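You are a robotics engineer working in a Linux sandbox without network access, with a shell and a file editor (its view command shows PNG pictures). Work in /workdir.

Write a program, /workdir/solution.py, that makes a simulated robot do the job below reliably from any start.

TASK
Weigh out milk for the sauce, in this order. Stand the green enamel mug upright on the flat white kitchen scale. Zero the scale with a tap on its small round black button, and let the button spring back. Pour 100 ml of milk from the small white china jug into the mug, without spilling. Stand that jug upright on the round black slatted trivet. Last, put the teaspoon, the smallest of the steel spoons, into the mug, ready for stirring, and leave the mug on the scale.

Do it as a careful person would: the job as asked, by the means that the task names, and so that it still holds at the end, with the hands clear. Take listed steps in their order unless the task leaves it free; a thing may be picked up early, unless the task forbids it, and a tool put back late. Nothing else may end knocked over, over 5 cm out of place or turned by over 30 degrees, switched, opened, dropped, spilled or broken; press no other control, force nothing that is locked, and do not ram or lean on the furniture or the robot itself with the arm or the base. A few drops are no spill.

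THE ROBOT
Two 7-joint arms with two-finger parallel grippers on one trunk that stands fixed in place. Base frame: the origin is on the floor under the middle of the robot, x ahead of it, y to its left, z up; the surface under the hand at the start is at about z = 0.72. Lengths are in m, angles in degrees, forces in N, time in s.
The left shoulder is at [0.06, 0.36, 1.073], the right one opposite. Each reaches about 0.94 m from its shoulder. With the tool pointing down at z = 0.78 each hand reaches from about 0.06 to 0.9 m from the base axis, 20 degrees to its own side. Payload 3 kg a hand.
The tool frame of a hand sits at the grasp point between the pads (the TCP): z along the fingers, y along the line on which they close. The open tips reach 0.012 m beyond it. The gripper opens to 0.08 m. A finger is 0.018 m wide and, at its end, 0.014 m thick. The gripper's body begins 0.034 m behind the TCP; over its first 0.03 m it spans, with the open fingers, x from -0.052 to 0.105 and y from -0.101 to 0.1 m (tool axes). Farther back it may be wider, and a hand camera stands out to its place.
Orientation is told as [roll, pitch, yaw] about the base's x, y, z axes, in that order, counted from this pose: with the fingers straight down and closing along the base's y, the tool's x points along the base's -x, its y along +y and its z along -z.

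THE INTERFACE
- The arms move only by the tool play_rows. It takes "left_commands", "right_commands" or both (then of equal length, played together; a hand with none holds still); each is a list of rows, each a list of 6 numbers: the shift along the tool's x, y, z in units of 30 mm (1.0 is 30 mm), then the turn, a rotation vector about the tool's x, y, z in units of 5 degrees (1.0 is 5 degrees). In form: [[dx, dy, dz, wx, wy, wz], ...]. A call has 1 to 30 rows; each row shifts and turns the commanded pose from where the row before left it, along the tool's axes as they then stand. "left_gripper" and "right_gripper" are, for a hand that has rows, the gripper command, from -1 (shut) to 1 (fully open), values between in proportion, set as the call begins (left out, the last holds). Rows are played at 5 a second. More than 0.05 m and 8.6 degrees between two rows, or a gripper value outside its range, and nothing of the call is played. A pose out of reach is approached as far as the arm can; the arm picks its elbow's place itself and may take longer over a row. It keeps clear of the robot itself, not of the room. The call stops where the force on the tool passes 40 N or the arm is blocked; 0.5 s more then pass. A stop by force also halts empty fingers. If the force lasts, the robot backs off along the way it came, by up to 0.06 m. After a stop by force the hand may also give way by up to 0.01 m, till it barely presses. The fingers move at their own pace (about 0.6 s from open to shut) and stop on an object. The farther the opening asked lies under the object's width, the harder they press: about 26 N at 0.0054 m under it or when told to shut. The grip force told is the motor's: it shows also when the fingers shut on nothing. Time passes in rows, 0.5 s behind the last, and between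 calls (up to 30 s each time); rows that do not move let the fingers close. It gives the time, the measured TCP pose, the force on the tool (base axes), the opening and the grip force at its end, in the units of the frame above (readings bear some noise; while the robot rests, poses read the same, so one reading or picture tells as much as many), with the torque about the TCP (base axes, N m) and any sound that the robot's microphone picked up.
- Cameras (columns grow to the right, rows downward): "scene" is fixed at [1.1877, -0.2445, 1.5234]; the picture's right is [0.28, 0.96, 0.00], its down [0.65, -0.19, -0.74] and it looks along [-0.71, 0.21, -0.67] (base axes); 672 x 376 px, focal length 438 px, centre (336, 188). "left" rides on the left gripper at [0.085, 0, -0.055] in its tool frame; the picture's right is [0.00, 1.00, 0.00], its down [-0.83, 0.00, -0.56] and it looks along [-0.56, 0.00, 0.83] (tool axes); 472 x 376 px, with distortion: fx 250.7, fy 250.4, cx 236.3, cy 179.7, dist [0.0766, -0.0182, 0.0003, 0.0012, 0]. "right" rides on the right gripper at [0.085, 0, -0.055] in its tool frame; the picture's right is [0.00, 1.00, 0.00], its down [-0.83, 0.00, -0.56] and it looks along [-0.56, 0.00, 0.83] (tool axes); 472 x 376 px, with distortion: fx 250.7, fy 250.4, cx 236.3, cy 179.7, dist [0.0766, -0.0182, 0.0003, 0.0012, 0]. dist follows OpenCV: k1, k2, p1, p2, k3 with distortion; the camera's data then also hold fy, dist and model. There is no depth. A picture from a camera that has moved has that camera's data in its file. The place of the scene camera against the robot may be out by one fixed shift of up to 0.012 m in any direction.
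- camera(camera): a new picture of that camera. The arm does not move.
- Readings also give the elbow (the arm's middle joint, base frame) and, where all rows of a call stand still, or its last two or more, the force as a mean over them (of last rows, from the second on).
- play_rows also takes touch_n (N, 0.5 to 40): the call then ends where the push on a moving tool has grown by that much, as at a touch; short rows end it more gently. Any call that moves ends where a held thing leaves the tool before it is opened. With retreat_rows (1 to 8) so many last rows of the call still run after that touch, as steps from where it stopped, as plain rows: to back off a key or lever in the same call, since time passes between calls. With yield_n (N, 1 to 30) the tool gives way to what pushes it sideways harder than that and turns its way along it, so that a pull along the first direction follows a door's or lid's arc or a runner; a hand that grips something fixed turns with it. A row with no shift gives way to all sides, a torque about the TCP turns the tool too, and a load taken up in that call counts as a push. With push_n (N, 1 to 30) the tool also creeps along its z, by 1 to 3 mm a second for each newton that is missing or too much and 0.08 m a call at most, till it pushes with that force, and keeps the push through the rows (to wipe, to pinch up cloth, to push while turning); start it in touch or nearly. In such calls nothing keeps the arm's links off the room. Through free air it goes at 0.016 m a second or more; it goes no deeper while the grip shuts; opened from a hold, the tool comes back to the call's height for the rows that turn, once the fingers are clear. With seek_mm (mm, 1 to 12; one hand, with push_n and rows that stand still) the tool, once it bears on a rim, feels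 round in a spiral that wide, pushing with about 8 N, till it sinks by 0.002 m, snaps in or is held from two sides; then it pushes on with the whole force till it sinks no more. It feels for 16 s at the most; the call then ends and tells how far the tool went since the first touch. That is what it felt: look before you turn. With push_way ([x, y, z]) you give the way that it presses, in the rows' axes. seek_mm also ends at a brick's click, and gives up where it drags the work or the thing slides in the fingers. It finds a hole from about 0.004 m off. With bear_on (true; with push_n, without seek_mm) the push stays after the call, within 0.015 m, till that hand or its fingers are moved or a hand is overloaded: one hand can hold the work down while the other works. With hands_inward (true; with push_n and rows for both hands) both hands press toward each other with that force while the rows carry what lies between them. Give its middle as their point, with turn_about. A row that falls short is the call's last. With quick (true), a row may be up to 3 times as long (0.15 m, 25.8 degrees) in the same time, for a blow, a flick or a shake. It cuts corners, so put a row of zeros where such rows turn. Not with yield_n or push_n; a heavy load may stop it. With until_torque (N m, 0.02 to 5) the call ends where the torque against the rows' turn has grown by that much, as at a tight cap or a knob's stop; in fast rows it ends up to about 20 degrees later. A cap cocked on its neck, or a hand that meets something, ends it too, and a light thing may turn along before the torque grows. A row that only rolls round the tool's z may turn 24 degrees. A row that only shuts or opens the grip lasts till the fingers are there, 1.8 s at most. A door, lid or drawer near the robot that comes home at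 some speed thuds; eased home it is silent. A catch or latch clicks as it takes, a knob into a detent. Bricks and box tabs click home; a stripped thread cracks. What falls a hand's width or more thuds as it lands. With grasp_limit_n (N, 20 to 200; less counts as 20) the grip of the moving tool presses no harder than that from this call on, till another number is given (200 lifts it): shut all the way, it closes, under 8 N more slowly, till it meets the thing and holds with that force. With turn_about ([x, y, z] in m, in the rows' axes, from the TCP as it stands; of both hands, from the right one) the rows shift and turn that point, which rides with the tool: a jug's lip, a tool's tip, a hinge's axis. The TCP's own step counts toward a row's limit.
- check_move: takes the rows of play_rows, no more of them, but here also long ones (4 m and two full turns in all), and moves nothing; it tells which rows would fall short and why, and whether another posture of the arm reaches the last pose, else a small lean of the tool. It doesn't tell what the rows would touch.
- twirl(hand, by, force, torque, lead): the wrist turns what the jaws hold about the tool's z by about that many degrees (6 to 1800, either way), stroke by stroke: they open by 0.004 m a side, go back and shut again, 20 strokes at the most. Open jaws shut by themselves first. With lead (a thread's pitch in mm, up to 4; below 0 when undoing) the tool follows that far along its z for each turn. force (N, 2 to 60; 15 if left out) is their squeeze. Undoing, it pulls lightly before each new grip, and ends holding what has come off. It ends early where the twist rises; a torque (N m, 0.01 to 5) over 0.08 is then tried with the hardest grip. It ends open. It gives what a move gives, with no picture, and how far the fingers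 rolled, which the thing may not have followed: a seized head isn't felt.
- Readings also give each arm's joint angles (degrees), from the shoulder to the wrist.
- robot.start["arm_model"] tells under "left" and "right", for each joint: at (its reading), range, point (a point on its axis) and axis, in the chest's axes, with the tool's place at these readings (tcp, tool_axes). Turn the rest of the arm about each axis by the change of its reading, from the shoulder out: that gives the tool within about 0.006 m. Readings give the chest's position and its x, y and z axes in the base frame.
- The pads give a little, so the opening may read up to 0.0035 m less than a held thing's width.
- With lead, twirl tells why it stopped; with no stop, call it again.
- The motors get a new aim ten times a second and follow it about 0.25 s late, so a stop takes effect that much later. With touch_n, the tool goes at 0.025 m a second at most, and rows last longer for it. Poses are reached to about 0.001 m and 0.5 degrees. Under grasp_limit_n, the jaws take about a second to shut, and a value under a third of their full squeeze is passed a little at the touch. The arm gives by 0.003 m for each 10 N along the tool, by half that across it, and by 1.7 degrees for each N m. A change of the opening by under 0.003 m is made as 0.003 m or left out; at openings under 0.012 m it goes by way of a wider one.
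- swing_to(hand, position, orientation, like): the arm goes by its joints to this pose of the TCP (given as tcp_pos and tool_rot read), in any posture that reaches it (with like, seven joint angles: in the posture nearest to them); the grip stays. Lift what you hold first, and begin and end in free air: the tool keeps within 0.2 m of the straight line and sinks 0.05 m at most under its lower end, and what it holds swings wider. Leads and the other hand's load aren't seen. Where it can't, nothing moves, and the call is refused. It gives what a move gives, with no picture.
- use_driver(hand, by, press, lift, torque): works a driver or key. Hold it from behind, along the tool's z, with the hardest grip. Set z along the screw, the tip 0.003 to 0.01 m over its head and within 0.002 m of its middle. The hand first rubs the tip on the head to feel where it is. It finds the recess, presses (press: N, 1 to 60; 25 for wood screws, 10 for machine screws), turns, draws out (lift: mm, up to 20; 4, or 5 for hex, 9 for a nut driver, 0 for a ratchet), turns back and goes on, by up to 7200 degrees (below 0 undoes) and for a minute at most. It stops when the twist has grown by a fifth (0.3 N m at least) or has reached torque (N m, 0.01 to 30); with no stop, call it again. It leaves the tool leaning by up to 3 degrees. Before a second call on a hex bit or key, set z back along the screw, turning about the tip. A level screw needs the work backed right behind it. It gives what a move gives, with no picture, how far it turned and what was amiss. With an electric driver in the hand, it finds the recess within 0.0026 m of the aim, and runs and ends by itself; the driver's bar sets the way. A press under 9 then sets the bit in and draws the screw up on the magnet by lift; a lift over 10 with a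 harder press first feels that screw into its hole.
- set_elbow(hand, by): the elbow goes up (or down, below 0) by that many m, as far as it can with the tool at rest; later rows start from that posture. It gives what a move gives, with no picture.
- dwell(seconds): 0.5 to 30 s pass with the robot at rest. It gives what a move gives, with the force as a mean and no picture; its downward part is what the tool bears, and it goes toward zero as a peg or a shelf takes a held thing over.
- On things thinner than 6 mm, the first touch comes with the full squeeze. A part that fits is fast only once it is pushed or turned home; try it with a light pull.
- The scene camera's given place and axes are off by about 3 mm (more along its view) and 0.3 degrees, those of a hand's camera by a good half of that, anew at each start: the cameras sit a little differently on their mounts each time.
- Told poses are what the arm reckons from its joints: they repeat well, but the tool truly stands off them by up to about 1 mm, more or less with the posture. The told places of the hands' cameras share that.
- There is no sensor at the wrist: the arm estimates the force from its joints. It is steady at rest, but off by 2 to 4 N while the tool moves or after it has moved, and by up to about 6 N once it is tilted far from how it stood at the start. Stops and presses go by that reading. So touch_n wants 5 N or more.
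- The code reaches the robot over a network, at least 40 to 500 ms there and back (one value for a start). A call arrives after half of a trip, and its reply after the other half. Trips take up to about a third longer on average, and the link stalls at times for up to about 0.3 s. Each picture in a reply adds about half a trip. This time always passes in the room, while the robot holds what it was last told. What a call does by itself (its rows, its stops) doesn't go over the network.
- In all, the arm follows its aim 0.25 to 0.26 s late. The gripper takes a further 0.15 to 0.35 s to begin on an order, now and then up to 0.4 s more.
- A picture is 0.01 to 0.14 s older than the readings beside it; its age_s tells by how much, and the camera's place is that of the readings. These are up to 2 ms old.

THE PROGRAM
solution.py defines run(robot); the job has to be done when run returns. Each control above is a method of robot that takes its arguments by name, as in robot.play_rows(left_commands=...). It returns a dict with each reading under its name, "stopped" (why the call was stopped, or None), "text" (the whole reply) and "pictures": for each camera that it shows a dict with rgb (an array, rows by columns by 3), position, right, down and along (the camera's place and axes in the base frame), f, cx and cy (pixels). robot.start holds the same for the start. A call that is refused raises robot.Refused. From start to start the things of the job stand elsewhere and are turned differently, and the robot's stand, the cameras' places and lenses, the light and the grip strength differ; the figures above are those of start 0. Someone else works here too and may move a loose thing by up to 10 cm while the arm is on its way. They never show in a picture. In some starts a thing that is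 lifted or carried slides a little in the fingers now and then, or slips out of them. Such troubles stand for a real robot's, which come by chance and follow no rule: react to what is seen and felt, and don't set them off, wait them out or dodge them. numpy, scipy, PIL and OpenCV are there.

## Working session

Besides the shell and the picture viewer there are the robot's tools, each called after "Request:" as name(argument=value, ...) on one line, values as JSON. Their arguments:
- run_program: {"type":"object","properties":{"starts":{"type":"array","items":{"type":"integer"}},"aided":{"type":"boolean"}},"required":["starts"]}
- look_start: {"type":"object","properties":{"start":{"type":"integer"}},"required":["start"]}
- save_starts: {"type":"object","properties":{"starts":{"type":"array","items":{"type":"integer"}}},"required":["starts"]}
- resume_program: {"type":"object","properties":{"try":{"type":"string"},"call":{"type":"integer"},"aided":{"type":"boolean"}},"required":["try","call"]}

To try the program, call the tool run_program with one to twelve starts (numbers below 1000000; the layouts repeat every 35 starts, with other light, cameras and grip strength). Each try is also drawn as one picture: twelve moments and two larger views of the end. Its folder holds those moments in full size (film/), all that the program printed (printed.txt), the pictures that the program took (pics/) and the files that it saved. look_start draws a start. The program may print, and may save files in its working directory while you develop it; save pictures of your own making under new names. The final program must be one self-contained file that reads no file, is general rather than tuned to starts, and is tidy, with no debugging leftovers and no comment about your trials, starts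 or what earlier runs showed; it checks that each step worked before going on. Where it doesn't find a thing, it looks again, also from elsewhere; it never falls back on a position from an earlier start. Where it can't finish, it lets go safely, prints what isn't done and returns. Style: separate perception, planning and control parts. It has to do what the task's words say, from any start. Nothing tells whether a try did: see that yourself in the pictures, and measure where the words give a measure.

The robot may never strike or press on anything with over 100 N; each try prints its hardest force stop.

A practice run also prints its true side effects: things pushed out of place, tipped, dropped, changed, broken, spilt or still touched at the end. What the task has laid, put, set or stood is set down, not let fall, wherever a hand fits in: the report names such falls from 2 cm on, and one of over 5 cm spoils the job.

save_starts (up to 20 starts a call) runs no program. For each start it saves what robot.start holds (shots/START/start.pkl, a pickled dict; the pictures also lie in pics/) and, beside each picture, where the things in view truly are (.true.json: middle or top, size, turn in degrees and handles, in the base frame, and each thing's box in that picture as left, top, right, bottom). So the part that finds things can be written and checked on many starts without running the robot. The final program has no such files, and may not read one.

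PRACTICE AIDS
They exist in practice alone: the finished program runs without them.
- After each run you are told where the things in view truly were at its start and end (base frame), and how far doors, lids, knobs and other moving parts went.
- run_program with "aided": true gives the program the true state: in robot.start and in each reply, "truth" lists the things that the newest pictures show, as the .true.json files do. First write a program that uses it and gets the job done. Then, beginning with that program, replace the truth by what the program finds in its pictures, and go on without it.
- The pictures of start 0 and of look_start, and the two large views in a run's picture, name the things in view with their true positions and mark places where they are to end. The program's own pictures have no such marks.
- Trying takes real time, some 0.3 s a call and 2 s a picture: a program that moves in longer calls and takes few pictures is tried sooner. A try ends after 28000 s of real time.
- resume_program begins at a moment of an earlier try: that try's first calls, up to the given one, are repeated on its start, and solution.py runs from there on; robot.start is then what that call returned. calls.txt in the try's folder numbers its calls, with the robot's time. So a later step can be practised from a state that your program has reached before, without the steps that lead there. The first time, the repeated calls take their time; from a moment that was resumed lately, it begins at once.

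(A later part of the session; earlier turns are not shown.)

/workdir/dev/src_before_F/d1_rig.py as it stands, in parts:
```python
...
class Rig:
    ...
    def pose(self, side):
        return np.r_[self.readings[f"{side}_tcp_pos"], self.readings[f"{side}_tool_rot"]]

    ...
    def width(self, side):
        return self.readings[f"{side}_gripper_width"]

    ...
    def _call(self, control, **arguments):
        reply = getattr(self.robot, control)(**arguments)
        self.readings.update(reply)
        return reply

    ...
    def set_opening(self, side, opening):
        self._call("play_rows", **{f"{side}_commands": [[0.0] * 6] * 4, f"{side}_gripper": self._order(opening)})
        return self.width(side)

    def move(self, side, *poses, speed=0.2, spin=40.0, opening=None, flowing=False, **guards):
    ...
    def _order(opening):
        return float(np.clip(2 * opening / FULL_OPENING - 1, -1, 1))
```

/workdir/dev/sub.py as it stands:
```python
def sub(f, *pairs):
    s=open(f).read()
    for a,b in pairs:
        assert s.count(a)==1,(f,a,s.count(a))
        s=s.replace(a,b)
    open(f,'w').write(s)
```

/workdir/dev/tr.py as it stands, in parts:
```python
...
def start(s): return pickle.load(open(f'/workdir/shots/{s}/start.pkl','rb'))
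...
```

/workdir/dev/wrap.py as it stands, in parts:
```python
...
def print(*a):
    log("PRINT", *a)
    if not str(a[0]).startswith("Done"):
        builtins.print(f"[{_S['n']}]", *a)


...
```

```bash
cd /workdir/dev; cat > /tmp/p5.py <<'E'
from sub import sub
sub('/workdir/src/d1_rig.py',
 ('''        self._call("play_rows", **{f"{side}_commands": [[0.0] * 6] * 4, f"{side}_gripper": self._order(opening)})
        return self.width(side)
''','''        """Work the fingers, anew if a force stop halts them; give the width that they reach."""
        order = {f"{side}_commands": [[0.0] * 6] * 4, f"{side}_gripper": self._order(opening)}
        for _ in range(5):
            if not self._call("play_rows", **order)["stopped"]:
                break
            self.aims[side] = self.pose(side)
        return self.width(side)
'''))
E
PYTHONPATH=. python /tmp/p5.py; cd ..; cat > solution.py <<'E'
def show(tag, r):
    print(tag, [r.get(k) for k in ("t", "right_tcp_pos", "right_force", "right_gripper_width", "right_grasp_force")], str(r.get("stopped"))[:90])
def run(robot):
    show("start", robot.start)
    for i in range(2):
        show("open", robot.play_rows(right_commands=[[0.0] * 6] * 4, right_gripper=1.0))
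E
python - <<'E'
import re
L=[l.split() for l in open('/workdir/runs/049_start1055/calls.txt') if l[0].isdigit()]
t=[float(l[1]) for l in L]
print(' '.join(f"{l[0]}:{l[3][0]}{t[i]-t[i-1]:.1f}" for i,l in enumerate(L) if i and (int(l[0])<62 or int(l[0])>160)))
E
```

```text
2:c0.2 3:s2.3 4:c0.2 5:c0.3 6:c0.2 7:p3.0 8:c0.2 9:p3.0 10:p2.9 11:c0.2 12:p2.9 13:s32.4 14:s2.3 15:p1.7 16:c0.1 17:p2.4 18:c0.2 19:p7.4 20:s4.5 21:p1.7 22:c0.2 23:p2.4 24:c0.2 25:p3.2 26:p2.1 27:c0.2 28:p2.6 29:c0.1 30:p5.7 31:c0.2 32:p2.6 33:c0.2 34:c0.6 35:p2.1 36:p3.2 37:p1.9 38:p3.1 39:c0.2 40:p2.7 41:s3.4 42:s2.0 43:p1.7 44:c0.2 45:p2.9 46:s2.4 47:p1.6 48:c0.2 49:p3.0 50:s3.5 51:p1.7 52:c0.2 53:p3.5 54:s2.5 55:s2.8 56:p1.9 57:c0.2 58:p5.5 59:p4.1 60:p2.1 61:p2.1 161:c0.4 162:p2.0 163:p2.9 164:p1.9 165:p3.1 166:c0.1 167:p2.3 168:s2.8 169:s3.0 170:s2.3 171:p1.7 172:c0.2 173:p19.0 174:s2.0 175:p2.1 176:c0.2 177:p2.2 178:c0.2 179:p2.9 180:p2.3 181:p1.7 182:p3.8 183:p3.9 184:p3.9 185:p1.1 186:p1.7 187:p2.7 188:p2.0 189:p3.1 190:c0.3 191:p4.1 192:s2.9 193:s3.2 194:p2.1 195:c0.1 196:p2.1 197:c0.2 198:p3.0 199:p1.9 200:p1.7 201:p3.2 202:p3.7 203:p2.7 204:c0.2 205:c0.6 206:p5.4 207:p2.0 208:p3.0 209:p2.0 210:s3.0 211:s2.3 212:p1.7 213:c0.2 214:p3.5 215:s6.2 216:p1.7 217:c0.2 218:p2.6 219:s4.9 220:s1.6 221:p1.9 222:c0.2 223:p2.3 224:s1.5
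```

Request:
resume_program(try="049_start1047", call=179)

```text
start 1047: the program ran to its end; ended at 310 s after 2 calls; force stops 2, the hardest at 40 N; side effects: none; picture: runs/051_start1047/film.png
truly, at the start (base frame, m): enamel mug middle [0.303, 0.116, 0.76], turned -108.0 degrees; kitchen scale pan top [0.643, 0.145, 0.738], turned -90.0 degrees; kitchen scale tare button middle [0.539, 0.09, 0.739], slid to -0.0 (shut 0.0, open 0.002); milk jug middle [0.295, -0.143, 0.77], turned 155.0 degrees; trivet top [0.374, -0.406, 0.738], turned 69.0 degrees; teaspoon middle [0.348, 0.259, 0.727], turned 134.0 degrees; salt dish middle [0.685, -0.22, 0.743], turned 180.0 degrees; bowl of boiled managu middle [0.655, -0.4, 0.76], turned 180.0 degrees; mortar middle [0.725, -0.075, 0.765], turned 180.0 degrees; lid middle [0.835, -0.465, 0.823], turned -100.0 degrees; groundnut bowl middle [0.575, -0.05, 0.754], turned 180.0 degrees; ladle middle [0.66, 0.4, 0.764], turned 180.0 degrees; serving spoon middle [0.66, 0.3, 0.731], turned 180.0 degrees; groundnut paste jar middle [0.835, -0.465, 0.775], turned -100.0 degrees
truly, at the end (base frame, m): enamel mug middle [0.63, 0.156, 0.778], turned 117.0 degrees; kitchen scale tare button middle [0.539, 0.09, 0.739], slid to -0.0 (shut 0.0, open 0.002); milk jug middle [0.378, -0.419, 0.788], turned -60.0 degrees; trivet top [0.374, -0.406, 0.738], turned 69.0 degrees; teaspoon middle [0.348, 0.259, 0.727], turned 134.0 degrees; trivet middle [0.374, -0.406, 0.729], turned 69.0 degrees; bowl of boiled managu middle [0.655, -0.4, 0.76], turned 180.0 degrees; salt dish middle [0.685, -0.22, 0.743], turned 180.0 degrees; groundnut bowl middle [0.575, -0.05, 0.754], turned 180.0 degrees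; ladle middle [0.66, 0.4, 0.764], turned 180.0 degrees; large burner cap middle [0.708, -0.699, 0.83], turned 180.0 degrees
truly, parts that move: kitchen scale tare button slides from 0 (shut) to 2 (open) mm: -0 at the start, -0 to -0 on the way, -0 at the end
start [306.6, [0.3703, -0.4042, 0.824], [-0.6, -0.8, -0.2], 0.0799, 0.1] stopped in row 1 (right hand): the force on the tool passed its limit at 40 N (the reading
open [308.4, [0.3704, -0.404, 0.824], [-0.6, -0.8, -0.2], 0.0799, 0.0] None
open [309.9, [0.3704, -0.404, 0.824], [-0.6, -0.9, -0.1], 0.0799, 0.0] None
```

```bash
cd /workdir && cat solution.py | head -50 && ./build.sh final && wc -l solution.py && cat src/d1_rig.py
```

```text
def show(tag, r):
    print(tag, [r.get(k) for k in ("t", "right_tcp_pos", "right_force", "right_gripper_width", "right_grasp_force")], str(r.get("stopped"))[:90])
def run(robot):
    show("start", robot.start)
    for i in range(2):
        show("open", robot.play_rows(right_commands=[[0.0] * 6] * 4, right_gripper=1.0))
1997 solution.py
1997 solution.py
# ======================================================================================
# Control
# ======================================================================================

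class Rig:
    """The robot's controls in terms of hand poses."""

    ROW_TIME = 0.2
    MAX_ROWS = 30

    def __init__(self, robot):
        self.robot = robot
        self.readings = dict(robot.start)
        self.aims = {side: self.pose(side) for side in SIDES}

    def pose(self, side):
        return np.r_[self.readings[f"{side}_tcp_pos"], self.readings[f"{side}_tool_rot"]]

    def joints(self, side):
        return np.radians(self.readings[f"{side}_joint angles"])

    def width(self, side):
        return self.readings[f"{side}_gripper_width"]

    def time(self):
        return self.readings["t"]

    def _call(self, control, **arguments):
        reply = getattr(self.robot, control)(**arguments)
        self.readings.update(reply)
        return reply

    def picture(self, side):
        return self._call("camera", camera=side)["pictures"][side]

    def wait(self, seconds):
        self._call("dwell", seconds=seconds)

    def swing(self, side, pose, joints):
        """Go by the joints to a pose in the given posture; tell whether the hand got there."""
        try:
            self._call("swing_to", hand=side, position=pose[:3].tolist(), orientation=wrap(pose[3:]).tolist(),
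                       like=np.degrees(joints).tolist())
        except self.robot.Refused:
            return False
        self.aims[side] = self.pose(side)
        return np.linalg.norm(self.aims[side][:3] - pose[:3]) < 0.01

    def set_opening(self, side, opening):
        """Work the fingers, anew if a force stop halts them; give the width that they reach."""
        order = {f"{side}_commands": [[0.0] * 6] * 4, f"{side}_gripper": self._order(opening)}
        for _ in range(5):
            if not self._call("play_rows", **order)["stopped"]:
                break
            self.aims[side] = self.pose(side)
        return self.width(side)

    def move(self, side, *poses, speed=0.2, spin=40.0, opening=None, flowing=False, **guards):
        """Go through the poses, easing into and out of each leg unless flowing; tell whether it ran to its end."""
        if opening is not None:
            guards[f"{side}_gripper"] = self._order(opening)
        path = np.array([self.aims[side], *poses])
        calls = [[]]
        for stretch in [path] if flowing else np.stack([path[:-1], path[1:]], 1):
            for leg in self._legs(stretch, speed, spin):
                if len(calls[-1]) + len(leg) > self.MAX_ROWS:
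                    calls.append([])
                calls[-1] += leg
        return all(self._play(side, steps, guards) for steps in calls)

    def feel(self, side, pose, slack, speed=0.025, force=8):
        """Go to a pose or to a touch; tell whether that is within the slack of it.

        The force reading drifts while the arm moves, so an earlier touch has to be felt twice.
        """
        for _ in range(2):
            self.move(side, pose, speed=speed, touch_n=force)
            if near(self.pose(side), pose, slack, 3):
                return True
        return False

    def tap(self, side, depth, force):
        """Go down slowly till the push has grown by the force, and back off in the same call."""
        sinks = [*np.arange(0.001, depth, 0.001), depth - 0.008, depth - 0.016]
        self._play(side, [raised(self.aims[side], -sink) for sink in sinks], {"touch_n": force, "retreat_rows": 2})

    def _legs(self, path, speed, spin):
        lengths, turns = np.linalg.norm(np.diff(path[:, :3], axis=0), axis=1), angle_between(path[:-1], path[1:])
        times = np.r_[0, np.cumsum(np.maximum(lengths / speed, turns / spin) + 1e-6)]
        place_at = interp1d(times / times[-1], path[:, :3], axis=0)
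        turn_at = Slerp(times / times[-1], Rotation.from_matrix(axes(path)))
        rows = times[-1] / self.ROW_TIME
        parts = max(1, int(np.ceil(rows / (self.MAX_ROWS - 3))))
        count = int(np.ceil(rows / parts)) + (2 if rows > 1.5 else 1)
        pace = np.minimum(np.minimum(np.arange(count), np.arange(count)[::-1]) + 1, 3)
        shares = (np.arange(parts)[:, None] + np.cumsum(pace) / pace.sum()) / parts
        return [list(pose_from(place_at(part), turn_at(part).as_matrix())) for part in shares]

    def _play(self, side, steps, guards):
        rows = []
        for before, after in zip([self.aims[side]] + steps, steps):
            tool = axes(before) @ TOOL_AXES
            turn = Rotation.from_matrix(tool.T @ axes(after) @ TOOL_AXES).as_rotvec(degrees=True)
            rows.append(np.r_[(after[:3] - before[:3]) @ tool / 0.03, turn / 5].tolist())
        stopped = self._call("play_rows", **{f"{side}_commands": rows}, **guards)["stopped"]
        reached = self.pose(side)
        miss, skew = np.linalg.norm(reached[:3] - steps[-1][:3]), angle_between(reached, steps[-1])
        self.aims[side] = reached if stopped or miss > 0.0035 or skew > 1.5 else steps[-1]
        return not stopped and miss < 0.008 and skew < 4

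    @staticmethod
    def _order(opening):
        return float(np.clip(2 * opening / FULL_OPENING - 1, -1, 1))
```

```bash
cd /workdir && cat src/d2_work.py
```

```text
# A thing in a hand. Hold is the hand's pose in the thing's frame, and looks is that pose as the
# camera has it; origin is where the thing was taken from.
Load = namedtuple("Load", "side kind grip hold looks origin")
GENTLE = 0.04  # m/s at which things are lifted and lowered


class Worker:
    """Looks for things, takes them, carries them and sets them down, checking each move."""

    # Poses of the left hand, mirrored for the right one, from which the table is searched.
    STATIONS = [(0.45, 0.14, 1.06, 6, 22, 0), (0.56, 0.28, 1.02, 0, 30, 0), (0.42, 0.46, 1.02, 0, 38, 0),
                (0.38, 0.16, 1.02, 0, 40, -30)]
    EASY = 6.5  # a haul that costs more is weighed against one with a stopover

    def __init__(self, robot):
        self.rig, self.planner, self.scene = Rig(robot), Planner(robot.start), Scene()
        self.things = self.scene.things
        self.load = None
        self.camera_offsets, self.first_views = {}, []

    # Looking

    def calibrate(self):
        """Find where the hands' cameras truly sit; the pictures of the start then serve as first views."""
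        for side in SIDES:
            picture, hand = self.rig.robot.start["pictures"][side], self.rig.pose(side)
            self.park(side)
            self.camera_offsets[side] = camera_offset(picture, hand, self.rig.picture(side))
            self.first_views.append(View(picture, hand, FULL_OPENING, self.camera_offsets[side]))

    def _view_of(self, side, picture):
        return View(picture, self.rig.pose(side), self.rig.width(side), self.camera_offsets[side])

    def view(self, side):
        """A new view from a hand, less what the load and the other arm hide."""
        view = self._view_of(side, self.rig.picture(side))
        carried = {self.load.kind: self._carried()} if self.load else {}
        view.hide(carried, zip(self._spheres(other_side(side)), ARM_RADII))
        return view

    def views_of(self, target, distance=0.24, slant=10, around=0):
        """Go to one view of the target after another, for as long as more are asked for."""
        self.free_hands()
        side = min(SIDES, key=lambda side: flat_distance(target, self.planner.arms[side].shoulder))
        for turns in ((0, -25, 25), (45, 70), (-45, -70)):
            plans = self.planner.look(side, target, np.add(turns, around), distance, slant)
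            if plans:
                plan = plans[0]
                if not near(self.rig.aims[side], plan.path[-1], 0.015, 5):
                    plan = self.enter(plans)
                    self.rig.move(side, plan.path[-1], opening=FULL_OPENING)
                yield self.view(side)
                self.planner.failures.append(plan)

    def find_missing(self):
        """Look for what is missing: around its last place, then over the whole table from more and more sides."""
        for kind in [kind for kind in self.things if kind in self.scene.missing]:
            any(self.scene.track(kind, view) for view in self.views_of(self.things[kind][:3], 0.3))
        if not self.scene.missing:
            return
        views, self.first_views = self.first_views, []
        for side in SIDES:
            self.park(side)
        views += [self.view(side) for side in SIDES]
        for station in self.STATIONS:
            for side, arm in self.planner.arms.items():
                self.rig.move(side, np.multiply(station, [1, arm.outward, 1, arm.outward, 1, arm.outward]))
                views.append(self.view(side))
                self.rig.move(side, self.planner.park_pose(side))
            self.scene.find_missing(views, Scene.LIKELY if station is self.STATIONS[-1] else Scene.CLEAR)
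            if not self.scene.missing:
                return
        raise Unfinished("cannot find the " + " or the ".join(self.scene.missing))

    def confirm(self, kind, *views, expected=None, turn=14):
        """Make sure that a thing is where it was thought to be, and refine its pose."""
        expected = self.things[kind] if expected is None else expected
        if not any(self.scene.track(kind, view) for view in views):
            raise Setback(f"the {kind} is not in view")
        if not near(self.things[kind], expected, 0.014, turn):
            raise Setback(f"the {kind} is not where it was")

    def recheck(self, kind, views):
        """Make sure that a thing has not been moved, as far as the views show it."""
        doubts = []
        for view in views:
            in_place = self.scene.in_place(kind, view)
            if in_place:
                return
            if in_place is not None:
                doubts.append(view)
        if doubts:
            self.confirm(kind, *doubts)

    def both_views(self, side):
        """A view from this hand and, if it is asked for, one from the other."""
        return map(self.view, (side, other_side(side)))

    # Moving an empty hand

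    def _spheres(self, side):
        return self.planner.arms[side].spheres(self.rig.joints(side)[None])[0]

    def _rise(self, side):
        pose = self.rig.aims[side]
        if pose[2] < TRAVEL_HEIGHT - 0.01:
            above = at_height(pose, min(pose[2] + HOVER, TRAVEL_HEIGHT))
            self.rig.move(side, above, self.planner.arms[side].entry(pose))

    def _swing(self, plan):
        """Swing to the start of a plan; tell whether the arm got there."""
        side = plan.side
        postures = self.planner.swings(side, self.rig.joints(side), plan.joints[0], self._spheres(other_side(side)))
        poses = [self.planner.arms[side].pose(posture) for posture in postures[:-1]] + [plan.path[0]]
        return bool(postures) and all(self.rig.swing(side, *stop) for stop in zip(poses, postures))

    def park(self, side):
        park = self.planner.parks[side]
        if np.abs(self.rig.joints(side) - park.joints[0]).max() > 0.15:
            self._rise(side)
            if not self._swing(park):
                hand = self.rig.aims[side]
                self.rig.move(side, np.r_[park.path[0][:2], hand[2:]])
                if not self.rig.swing(side, park.path[0], park.joints[0]):
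                    self.rig.move(side, park.path[0])

    def enter(self, plans):
        """Swing to the start of the first plan that can be reached, and give that plan."""
        for plan in plans[:24]:
            if not self.load:
                self.park(other_side(plan.side))
            self._rise(plan.side)
            if self._swing(plan):
                return plan
            self.park(plan.side)
            if self._swing(plan):
                return plan
            self.planner.failures.append(plan)
        raise Setback("the arms find no way there")

    # Handling things

    def bring(self, kind, grips, goals, suits=lambda plan: True):
        """Bring a thing to the start of one of its goals, by way of a stopover if need be; give the plan."""
        relief = self.scene.relief(without=kind)

        def onward(thing):
            return self.planner.hauls(kind, thing, grips(thing, relief), goals, relief)

        if self.load:
            plan = self._carry(goals, suits)
            if plan:
                return plan
            self.set_aside(self.planner.stopovers(onward, self._carried(), relief))
        thing = self.things[kind]
        plans = onward(thing)
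        if not plans or plans[0].cost > self.EASY:
            stops = self.planner.stopovers(onward, thing, relief)
            detours = self.planner.hauls(kind, thing, ANY_GRIPS[kind](thing, relief), lambda *_: stops, relief)
            if detours and (not plans or detours[0].cost + 2 < plans[0].cost):
                self._pick(kind, detours)
                self.set_aside(stops)
                plans = onward(self.things[kind])
        self._pick(kind, plans)
        plan = self._carry(goals, suits)
        if not plan:
            raise Setback(f"the {kind} has to be taken anew")
        return plan

    def _pick(self, kind, plans):
        plan = self.enter(plans)
        side, grip, planned = plan.side, plan.choice, self.things[kind]
        self.planner.failures.append(plan)  # till the fingers hold the thing
        for height, speed in ((HOVER, 0.2), (0.035, 0.1)):
            above = raised(compose(self.things[kind], grip.hand), height)
            arrived = self.rig.move(side, above, speed=speed, opening=grip.opening)
            self.confirm(kind, self.view(side), expected=planned, turn=30)
            if not arrived:
                raise Setback(f"the hand did not get to the {kind}")
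        grasp = compose(self.things[kind], grip.hand)
        least, most = grip.widths
        if not (self.rig.feel(side, grasp, 0.004) and least <= self.rig.set_opening(side, 0) <= most):
            self._let_go(side, grip.opening)
            raise Setback(f"the fingers missed the {kind}")
        self.planner.failures.pop()
        self.load = Load(side, kind, grip, grip.hold, self._seen_hold(side, kind, grip.hold, 0.02), self.things[kind])
        self.move_load(raised(grasp, Relief.LIFT[kind]))

    def _seen_hold(self, side, kind, hold, margin):
        """The hold as the hand's camera has it now, or as it was if the camera cannot tell."""
        if kind not in Scene.HELD:
            return hold
        seen = fit_hold(kind, self._view_of(side, self.rig.picture(side)), self.rig.pose(side), hold, margin)
        return seen.pose if seen.score > Scene.HELD[kind] else hold

    def _carried(self):
        return compose(self.rig.pose(self.load.side), invert(self.load.hold))

    def _still_holds(self):
        return self.rig.width(self.load.side) > 0.8 * self.load.grip.widths[0]

    def move_load(self, *poses, speed=GENTLE, spin=35):
        """Move the hand with its load, make sure that the load came along, and see how it sits now."""
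        side, kind, grip, hold, looks, _ = self.load
        arrived = self.rig.move(side, *poses, speed=speed, spin=spin, flowing=True)
        if not arrived:
            self.rig.wait(1.0)
        seen = self._seen_hold(side, kind, looks, 0.15)
        self.things[kind] = self._carried()
        if not self._still_holds():
            self.release(at_height(make_pose(self.things[kind][:3], yaw=self.things[kind][5]), TABLE), grip.opening)
            self.scene.missing.append(kind)
            raise Setback(f"the {kind} slipped out")
        self.load = self.load._replace(hold=compose(compose(hold, invert(looks)), seen), looks=seen)
        if not arrived:
            raise Setback(f"the {kind} did not get through")

    def spoon_has_swung(self):
        """See how the spoon sits in the fingers now; tell whether that has changed."""
        side, _, _, hold, *_ = self.load
        seen = fit_spoon_hold(self._view_of(side, self.rig.picture(side)), self.rig.pose(side), hold)
        self.load = self.load._replace(hold=seen)
        return not near(seen, hold, 0.002, 2)

    def holds_well(self):
        return near(self.load.hold, self.load.grip.hold, 0.009, 7)

    def _carry(self, goals, suits=lambda plan: True):
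        """Carry the load to the start of a goal, planning anew whenever it slides; give the plan, if any."""
        for _ in range(6):
            side, kind, _, hold, *_ = self.load
            plans = self.planner.deliver(side, kind, self.rig.aims[side], hold, self.rig.joints(side),
                                         goals(side, hold), self.scene.relief(without=kind))
            plan = next(filter(suits, plans), None)
            if not plan:
                break
            lift, *route, arrival = plan.path[1:Relief.ROUTE_LEGS + 3]
            for poses, speed in (([lift], GENTLE), (route, 2 * GENTLE), ([arrival], GENTLE)):
                if not near(poses[-1], self.rig.aims[side], 0.003, 1):
                    self.move_load(*poses, speed=speed)
                if not near(self.load.hold, hold, 0.002, 2):
                    break
            else:
                return plan
        return None

    def free_hands(self):
        if self.load:
            self.set_aside()

    def set_aside(self, stops=()):
        """Stand the load on the bare table: at one of the stops, or else near where it came from."""
        side, kind, *_, origin = self.load
        spots = sorted(self.scene.relief(without=kind).free_spots(0.07), key=lambda spot: flat_distance(spot, origin))
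        anywhere = [standing_goal(spot, origin[5] + turn, 10 * flat_distance(spot, origin))
                    for spot, turn in product(spots[:36:3], range(0, 360, 45))]
        plan = self._carry(lambda *_: stops) or self._carry(lambda *_: anywhere)
        if not plan:
            self.move_load(self.planner.arms[side].entry(self.rig.aims[side]))
            plan = self._carry(lambda *_: anywhere)
        if not plan:
            raise Unfinished(f"there is no place for the {kind}")
        self.set_down(plan.choice.poses[-1])

    def stand_on(self, base, kind, goals):
        """Stand a thing on the scale or the trivet, after a last look that it is still there."""
        plan = self.bring(kind, ANY_GRIPS[kind], goals)
        self.recheck(base, self.both_views(plan.side))
        self.set_down(plan.choice.poses[-1])

    def set_down(self, rest):
        """Lower the load till it stands, let go, and see that it stands there."""
        side, kind, grip, hold, *_ = self.load
        self.rig.move(side, compose(raised(rest, 0.012), hold), speed=0.025, touch_n=8)
        if self._still_holds():
            lowest = raised(rest, 0 if kind == "spoon" else -0.009)
            self.rig.feel(side, compose(lowest, hold), 0.015, speed=0.008, force=6)
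        self.release(rest, grip.opening)
        self.confirm(kind, self.view(side))

    def put_down_here(self):
        """Lower the load onto whatever is under it, and let go."""
        side, _, grip, *_ = self.load
        self.rig.move(side, at_height(self.rig.aims[side], TABLE), speed=0.025, touch_n=8)
        self.release(self._carried(), grip.opening)

    def release(self, rest, opening):
        side, self.things[self.load.kind] = self.load.side, rest
        self.load = None
        self._let_go(side, opening)

    def _let_go(self, side, opening):
        self.rig.set_opening(side, opening)
        clear = compose(self.rig.aims[side], make_pose(0.035 * UP))
        self.rig.move(side, clear, raised(clear, HOVER - 0.035), speed=0.08)
```

```bash
cd /workdir && cat src/d3_job.py; ls; ls tries 2>/dev/null | tail -30
```

```text
class Job:
    """The steps of the job, each checked before the next begins."""

    ATTEMPTS = 10
    ENOUGH = MILK_GRAMS - 3
    GRAMS_PER_DEGREE = 5.5  # the most that a degree of tilt lets out
    RUN_ON = 2.0  # s for which milk goes on running at a steady tilt
    CUT_OFF = 0.8  # s from a picture till tilting back has stopped the flow

    def __init__(self, robot):
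        self.worker, self.display = Worker(robot), Display()
        self.rig, self.planner, self.scene = self.worker.rig, self.worker.planner, self.worker.scene
        self.things = self.scene.things
        self.tap_force = 7.0
        self.milk = 0
        self.blind_posts = []  # places from which the display could not be read
        self.spoon_given = False
        self.steps = {"stand the mug on the scale": self.stand_mug, "zero the scale": self.zero_scale,
                      "pour 100 ml of milk": self.pour_milk, "stand the jug on the trivet": self.stand_jug,
                      "put the teaspoon into the mug": self.put_spoon, "see that all is in place": self.check_all}

    def do(self):
        self.worker.calibrate()
        for name, step in list(self.steps.items()):
            self._persist(step)
            del self.steps[name]
            print("Done:", name)

    def _persist(self, step):
        for _ in range(self.ATTEMPTS):
            try:
                self.worker.find_missing()
                return step()
            except Setback as setback:
                print(f"Trying again: {setback}.")
        raise Unfinished("it went wrong too often")

    def clear_hands(self):
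        """Set down whatever is still held and take both hands away."""
        hindrances = (Setback, Unfinished, self.rig.robot.Refused)
        for _ in range(3):
            with suppress(*hindrances):
                self.worker.free_hands()
        if self.worker.load:
            with suppress(*hindrances):
                self.worker.put_down_here()
        for side in SIDES:
            with suppress(*hindrances):
                self.worker.park(side)

    def _weigh(self):
        """Read the scale aslant, clear of the ceiling's glare, and see that the mug is where it was."""
        for view in self.worker.views_of(to_world(self.things["scale"], [-0.02, 0, 0.03]), slant=40):
            self.worker.confirm("scale", view)
            self.worker.confirm("mug", view)
            grams = self.display.read(view, self.things["scale"])
            if grams is not None:
                return grams
        raise Setback("the scale's display cannot be read")

    def _weigh_mug(self, distance=0.018, angle=35):
        """Stand the mug on the scale, unless it is that near its place there, and read the scale."""
        goals = mug_goals(self.things["scale"], self.planner.shoulders)
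        if self.worker.load or not any(near(self.things["mug"], goal.poses[-1], distance, angle) for goal in goals):
            self.worker.stand_on("scale", "mug", lambda *_: goals)
        return self._weigh()

    def stand_mug(self):
        if self._weigh_mug() < 20:
            raise Setback("the scale does not bear the mug")

    def zero_scale(self):
        self._weigh_mug()
        relief, planned = self.scene.relief(), self.things["scale"]
        plan = self.worker.enter(sorted((plan for side in SIDES for plan in self.planner.tap(side, planned, relief)),
                                        key=lambda plan: plan.cost))
        side, touch = plan.side, compose(invert(planned), plan.path[-1])
        self.rig.move(side, raised(plan.path[-1], HOVER), opening=0)
        view = self.worker.view(side)
        self.worker.confirm("scale", view)
        self.worker.recheck("mug", [view])
        if self.rig.feel(side, raised(compose(self.things["scale"], touch), 0.007), 0.004):
            self.rig.tap(side, 0.018, self.tap_force)
        self.rig.move(side, raised(self.rig.aims[side], HOVER - 0.01), speed=0.1)
        if abs(self._weigh()) > 1:
            self.tap_force = min(self.tap_force + 4, 24)
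            raise Setback("the scale does not show zero")

    def pour_milk(self):
        def goals(side, hold):
            arm = self.planner.arms[side]
            far = arm.stretch(make_pose(self.things["trivet"][:3] + 0.15 * UP)) > Planner.MAX_STRETCH
            return [goal._replace(cost=goal.cost + 3 * far)
                    for goal in pour_goals(self.things["mug"], hold, arm.shoulder)]

        def posts(pour):
            return [plan for plan in self.planner.watch(pour, self.things["scale"], self.things["mug"])
                    if all(np.linalg.norm(plan.path[-1][:3] - blind[:3]) > 0.04 for blind in self.blind_posts)]

        self.worker.free_hands()
        self.milk = self._weigh_mug()
        if self.milk < self.ENOUGH:
            pour = self.worker.bring("jug", jug_grips, goals, lambda plan: self.worker.holds_well() and posts(plan))
            while self.milk < self.ENOUGH:
                post = self.worker.enter(posts(pour))
                try:
                    self.rig.move(post.side, *post.path[1:], speed=0.12, opening=FULL_OPENING)
                    if not self._pour_watched(pour.choice.poses[0], post.side):
                        self.blind_posts.append(post.path[-1])
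                finally:
                    self.rig.move(post.side, *post.path[1::-1], speed=0.12)
                    self.worker.park(post.side)

    def _pour_watched(self, ready, observer):
        """Pour till the scale shows enough, and right the jug; tell whether the scale could be read."""
        if not self._read_milk(observer):
            return False
        tilt = POUR_TILTS[0]
        try:
            while self.milk < self.ENOUGH:
                for tilt in self._tilts(observer, tilt):
                    self._tilt_jug(ready[5], tilt, 12)
                    if not self.worker.holds_well():
                        raise Setback("the jug has slid in the fingers")
                tilt = max(tilt - 10, POUR_TILTS[0])
                self._tilt_jug(ready[5], tilt, 30)
                self.rig.wait(1.5)
                if not self._read_milk(observer):
                    return False
            return True
        finally:
            if self.worker.load:
                self._tilt_jug(ready[5], POUR_TILTS[0], 30)
                self.worker.move_load(compose(ready, self.worker.load.hold), spin=20)

    def _tilts(self, observer, tilt):
        """The tilts to go through, in steps that shrink as the scale nears the mark."""
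        readings = [(self.rig.time(), self.milk)]
        while tilt <= MAX_TILT:
            yield tilt
            if not (self._read_milk(observer) or self._read_milk(observer)):
                return
            readings.append((self.rig.time(), self.milk))
            seconds, grams = np.subtract(readings[-1], readings[-2])
            rate = max(0.0, grams / seconds)
            if self.milk + rate * self.CUT_OFF >= MILK_GRAMS - 1.5:
                return
            step = 0.7 * (MILK_GRAMS - self.milk - rate * self.RUN_ON) / self.GRAMS_PER_DEGREE
            tilt += np.clip(step, 0.5 if rate == 0 else 0, 3)
        raise Unfinished("the jug has run dry")

    def _tilt_jug(self, yaw, tilt, spin):
        side, _, _, hold, *_ = self.worker.load
        now = compose(self.rig.aims[side], invert(hold))[4]
        tilts = sorted((step for step in POUR_TILTS if min(now, tilt) + 3 < step < max(now, tilt) - 3),
                       reverse=bool(tilt <= now))
        path = [compose(pour_pose(self.things["mug"], yaw, step, hold), hold) for step in tilts + [tilt]]
        self.worker.move_load(*path, speed=0.06, spin=spin)

    def _read_milk(self, observer):
        """See that the mug is in place and update the weight of the milk; tell whether it was legible."""
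        view = self.worker.view(observer)
        if self.scene.in_place("mug", view) is False:
            self.scene.missing.append("mug")
            raise Setback("the mug is not under the jug")
        grams = self.display.read(view, self.things["scale"])
        if grams is None or not -3 <= grams - self.milk <= 35:
            return False
        self.milk = grams
        return True

    def stand_jug(self):
        trivet, arms = self.things["trivet"], self.planner.arms
        if self.worker.load or flat_distance(self.things["jug"], trivet) > TRIVET_RADIUS - 0.04:
            self.worker.stand_on("trivet", "jug", lambda side, _: trivet_goals(trivet, arms[side].shoulder))

    def put_spoon(self):
        self.worker.free_hands()
        self._weigh_mug(0.07, 180)
        if not self.spoon_given:
            try:
                self._lower_spoon(*self._bring_spoon())
            except Setback:
                if self.worker.load or flat_distance(self.things["spoon"], self.things["mug"]) > MUG_WALL:
                    raise
                self.scene.missing.remove("spoon")  # it slipped out over the mug's mouth
            self.spoon_given = True
        if self._weigh() < self.milk + 5:
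            self.spoon_given = False
            self.scene.missing.append("spoon")
            raise Setback("the scale does not bear the spoon")
        for view in self.worker.views_of(self.things["mug"][:3] + MILK_LEVEL * UP, around=180):
            self.worker.confirm("mug", view, turn=180)
            if spoon_in_milk(view, self.things["mug"]):
                return
        raise Unfinished("the spoon does not show in the milk")

    def _bring_spoon(self):
        """Bring the spoon over the mug's mouth, anew if it swings on the way; give the side and its pose in the mug."""
        mug = self.things["mug"]
        clearing = self.scene.relief(without="spoon").clearing("spoon", mug[:3])
        for _ in range(3):
            plan = self.worker.bring("spoon", spoon_grips, lambda side, hold: spoon_goals(mug, hold, clearing))
            _, above, rest = plan.choice.poses
            self.worker.move_load(compose(above, self.worker.load.hold), speed=0.2)
            if not self.worker.spoon_has_swung():
                return plan.side, rest
        raise Setback("the spoon keeps swinging in the fingers")

    def _lower_spoon(self, side, rest):
        above = self.rig.aims[side]
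        self.worker.recheck("mug", self.worker.both_views(side))
        if not self.rig.feel(side, compose(rest, self.worker.load.hold), 0.035, force=6):
            self.worker.move_load(above)
            raise Setback("the spoon did not go into the mug")
        self.worker.release(rest, SPOON_RELEASE)

    def check_all(self):
        self.worker.free_hands()
        self.stand_jug()
        for view in self.worker.views_of(self.things["jug"][:3] + 0.05 * UP):
            self.worker.recheck("trivet", [view])
            return self.worker.confirm("jug", view)
        raise Setback("the jug cannot be seen")


def run(robot):
    job = Job(robot)
    try:
        job.do()
    except Exception as reason:  # whatever ends the job, the hands are still cleared
        print(f"Stopped: {reason}. Not done: {'; '.join(job.steps)}.")
    job.clear_hands()
build.sh
dev
pics
runs
shots
solution.py
src
start0
view
```

```bash
cd /workdir && ls runs | tail -20; ls runs/049_start1047 | head; sed -n 172,190p runs/049_start1047/calls.txt | cut -c1-400; cat runs/049_start1047/printed.txt | tail
```

```text
048_start1040
048_start1041
048_start1042
048_start1043
048_start1044
048_start1045
049_start1046
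049_start1047
049_start1048
049_start1049
049_start1050
049_start1051
049_start1053
049_start1054
049_start1055
049_start1056
049_start1063
049_start1067
050_start1047
051_start1047
calls.txt
film
film.png
pics
printed.txt
solution.py
172 299.0 s play_rows
173 299.2 s camera
174 300.4 s play_rows
175 300.5 s camera
176 300.9 s camera
177 302.8 s play_rows
178 305.7 s play_rows
179 306.6 s play_rows
180 309.6 s play_rows
181 309.8 s camera
182 313.7 s play_rows
183 316.8 s swing_to
184 319.8 s swing_to
185 321.4 s play_rows
186 321.5 s camera
187 325.0 s play_rows
188 326.5 s swing_to
189 327.9 s play_rows
190 328.0 s camera
Done: stand the mug on the scale
Done: zero the scale
Done: pour 100 ml of milk
Trying again: the jug is not in view.
Stopped: cannot find the jug. Not done: stand the jug on the trivet; put the teaspoon into the mug; see that all is in place.
```

```bash
cd /workdir && cat runs/050_start1047/printed.txt | tail -8; cat runs/051_start1047/printed.txt | tail -8; cat > solution.py <<'EOF'
import numpy as np
from PIL import Image
def show(tag, r):
    print(tag, [r.get(k) for k in ("t", "right_tcp_pos", "right_tool_rot", "right_force", "right_gripper_width", "right_grasp_force")], str(r.get("stopped"))[:200])
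def run(robot):
    show("start", robot.start)
    print(robot.start.get("text", "")[:1500])
    r = robot.camera(camera="right")
    show("cam", r)
    r = robot.camera(camera="left")
    r = robot.camera(camera="scene")
EOF
```

```text
start {'t': 305.7, 'right_tcp_pos': [0.3703, -0.4045, 0.8245], 'right_force': [-0.2, -0.7, -3.4], 'right_moment': [0.1, -0.25, -0.02], 'right_gripper_width': 0.0597, 'right_grasp_force': 36.2, 'stopped': 'stopped in row 12 (right hand): the force on the tool passed its limit at 40 N (the readings are from after the stop); the commanded pose is now the measured one'}
    t: 305.7 | left_tcp_pos: [0.3603, 0.4502, 1.13] | left_tool_rot: [-20.1, 13.7, -0.1] | left_force: [-0.4, 0.6, -0.6] | left_moment: [0.15, -0.03, -0.3] | left_gripper_width: 0.0799 | left_grasp_force: 0.1 | left_joint angles: [-7.3, -32.2, -14.8, 138.7, 6.9, 91.8, -17.2] | left_elbow: [-0.0429, 0.3679, 1.3828] | right_tcp_pos: [0.3703, -0.4045, 0
open {'t': 306.6, 'right_tcp_pos': [0.3701, -0.4043, 0.824], 'right_force': [-0.6, -0.8, -0.2], 'right_moment': [0.13, -0.2, 0.04], 'right_gripper_width': 0.0799, 'right_grasp_force': 0.1, 'stopped': 'stopped in row 1 (right hand): the force on the tool passed its limit at 40 N (the readings are from after the stop); the commanded pose is now the measured one'}
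    t: 306.6 | left_tcp_pos: [0.3601, 0.4501, 1.1301] | left_tool_rot: [-20.1, 13.7, -0.1] | left_force: [-0.1, 0.4, 0.3] | left_mean force: [-0.7, 0.56, -0.55] | left_moment: [0.2, -0.01, -0.25] | left_gripper_width: 0.0799 | left_grasp_force: 0.1 | left_joint angles: [-7.3, -32.2, -14.8, 138.7, 6.9, 91.8, -17.2] | left_elbow: [-0.0429, 0.3679, 1.38
open {'t': 308.4, 'right_tcp_pos': [0.3702, -0.4041, 0.824], 'right_force': [-0.6, -0.8, -0.2], 'right_moment': [0.14, -0.21, 0.03], 'right_gripper_width': 0.0799, 'right_grasp_force': 0.0, 'stopped': None}
    t: 308.4 | left_tcp_pos: [0.3601, 0.4502, 1.1301] | left_tool_rot: [-20.1, 13.7, -0.1] | left_force: [-0.2, 0.4, 0.3] | left_mean force: [-0.19, 0.4, 0.26] | left_moment: [0.2, -0.02, -0.25] | left_gripper_width: 0.0799 | left_grasp_force: 0.1 | left_joint angles: [-7.3, -32.2, -14.8, 138.7, 6.9, 91.8, -17.2] | left_elbow: [-0.0429, 0.3679, 1.382
open {'t': 309.9, 'right_tcp_pos': [0.3702, -0.4041, 0.824], 'right_force': [-0.6, -0.9, -0.1], 'right_moment': [0.14, -0.22, 0.04], 'right_gripper_width': 0.0799, 'right_grasp_force': 0.0, 'stopped': None}
    t: 309.9 | left_tcp_pos: [0.3601, 0.4502, 1.1301] | left_tool_rot: [-20.1, 13.7, -0.1] | left_force: [-0.1, 0.4, 0.2] | left_mean force: [-0.16, 0.39, 0.27] | left_moment: [0.2, -0.01, -0.25] | left_gripper_width: 0.0799 | left_grasp_force: 0.0 | left_joint angles: [-7.3, -32.2, -14.8, 138.7, 6.9, 91.8, -17.2] | left_elbow: [-0.0429, 0.3679, 1.38
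start [306.6, [0.3703, -0.4042, 0.824], [-0.6, -0.8, -0.2], 0.0799, 0.1] stopped in row 1 (right hand): the force on the tool passed its limit at 40 N (the reading
open [308.4, [0.3704, -0.404, 0.824], [-0.6, -0.8, -0.2], 0.0799, 0.0] None
open [309.9, [0.3704, -0.404, 0.824], [-0.6, -0.9, -0.1], 0.0799, 0.0] None
```

Request:
resume_program(try="049_start1047", call=180)

```text
start 1047: the program ran to its end; ended at 310 s after 3 calls; force stops 2, the hardest at 40 N; side effects: milk jug is still touched; picture: runs/052_start1047/film.png
truly, at the start (base frame, m): enamel mug middle [0.303, 0.116, 0.76], turned -108.0 degrees; kitchen scale pan top [0.643, 0.145, 0.738], turned -90.0 degrees; kitchen scale tare button middle [0.539, 0.09, 0.739], slid to -0.0 (shut 0.0, open 0.002); milk jug middle [0.295, -0.143, 0.77], turned 155.0 degrees; trivet top [0.374, -0.406, 0.738], turned 69.0 degrees; teaspoon middle [0.348, 0.259, 0.727], turned 134.0 degrees; salt dish middle [0.685, -0.22, 0.743], turned 180.0 degrees; bowl of boiled managu middle [0.655, -0.4, 0.76], turned 180.0 degrees; mortar middle [0.725, -0.075, 0.765], turned 180.0 degrees; lid middle [0.835, -0.465, 0.823], turned -100.0 degrees; groundnut bowl middle [0.575, -0.05, 0.754], turned 180.0 degrees; ladle middle [0.66, 0.4, 0.764], turned 180.0 degrees; serving spoon middle [0.66, 0.3, 0.731], turned 180.0 degrees; groundnut paste jar middle [0.835, -0.465, 0.775], turned -100.0 degrees
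truly, at the end (base frame, m): enamel mug middle [0.63, 0.156, 0.778], turned 117.0 degrees; kitchen scale tare button middle [0.539, 0.09, 0.739], slid to -0.0 (shut 0.0, open 0.002); milk jug middle [0.378, -0.418, 0.881], turned -60.0 degrees; trivet top [0.374, -0.406, 0.738], turned 69.0 degrees; teaspoon middle [0.348, 0.259, 0.727], turned 134.0 degrees; trivet middle [0.374, -0.406, 0.729], turned 69.0 degrees; bowl of boiled managu middle [0.655, -0.4, 0.76], turned 180.0 degrees; salt dish middle [0.685, -0.22, 0.743], turned 180.0 degrees; ladle middle [0.66, 0.4, 0.764], turned 180.0 degrees; groundnut bowl middle [0.575, -0.05, 0.754], turned 180.0 degrees
truly, parts that move: kitchen scale tare button slides from 0 (shut) to 2 (open) mm: -0 at the start, -0 to -0 on the way, -0 at the end
start [309.6, [0.3699, -0.4046, 0.9245], [0.1, 0.0, 153.8], [-0.6, 0.0, -4.9], 0.0607, 22.2] None
t: 309.6
left_tcp_pos: [0.36, 0.4501, 1.1301]
left_tool_rot: [-20.1, 13.7, -0.1]
left_force: [-1.4, -0.7, 0.4]
left_moment: [0.32, -0.05, -0.17]
left_gripper_width: 0.0799
left_grasp_force: 0.1
left_joint angles: [-7.3, -32.2, -14.8, 138.7, 6.9, 91.8, -17.2]
left_elbow: [-0.0429, 0.3679, 1.3828]
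right_tcp_pos: [0.3699, -0.4046, 0.9245]
right_tool_rot: [0.1, 0.0, 153.8]
right_force: [-0.6, 0.0, -4.9]
right_moment: [0.15, -0.06, -0.07]
right_gripper_width: 0.0607
right_grasp_force: 22.2
right_joint angles: [-141.3, 41.0, 123.3, 167.2, -46.7, 49.1, -129.2]
right_elbow: [-0.0321, -0.5218, 1.3409]
right joints allow a turn about the tool's z of: [260.0, -90.0]
chest position: [-0.0001, -0.0002, 1.0729]
chest axes: [[1.0, 0.0, 0.0], [0.0, 1.0, 0.0001], [0.0, -0.0001, 1.0]]
stops so far: 2, the hardest at 40 N
cam [None, None, None, None, None, None] None
```

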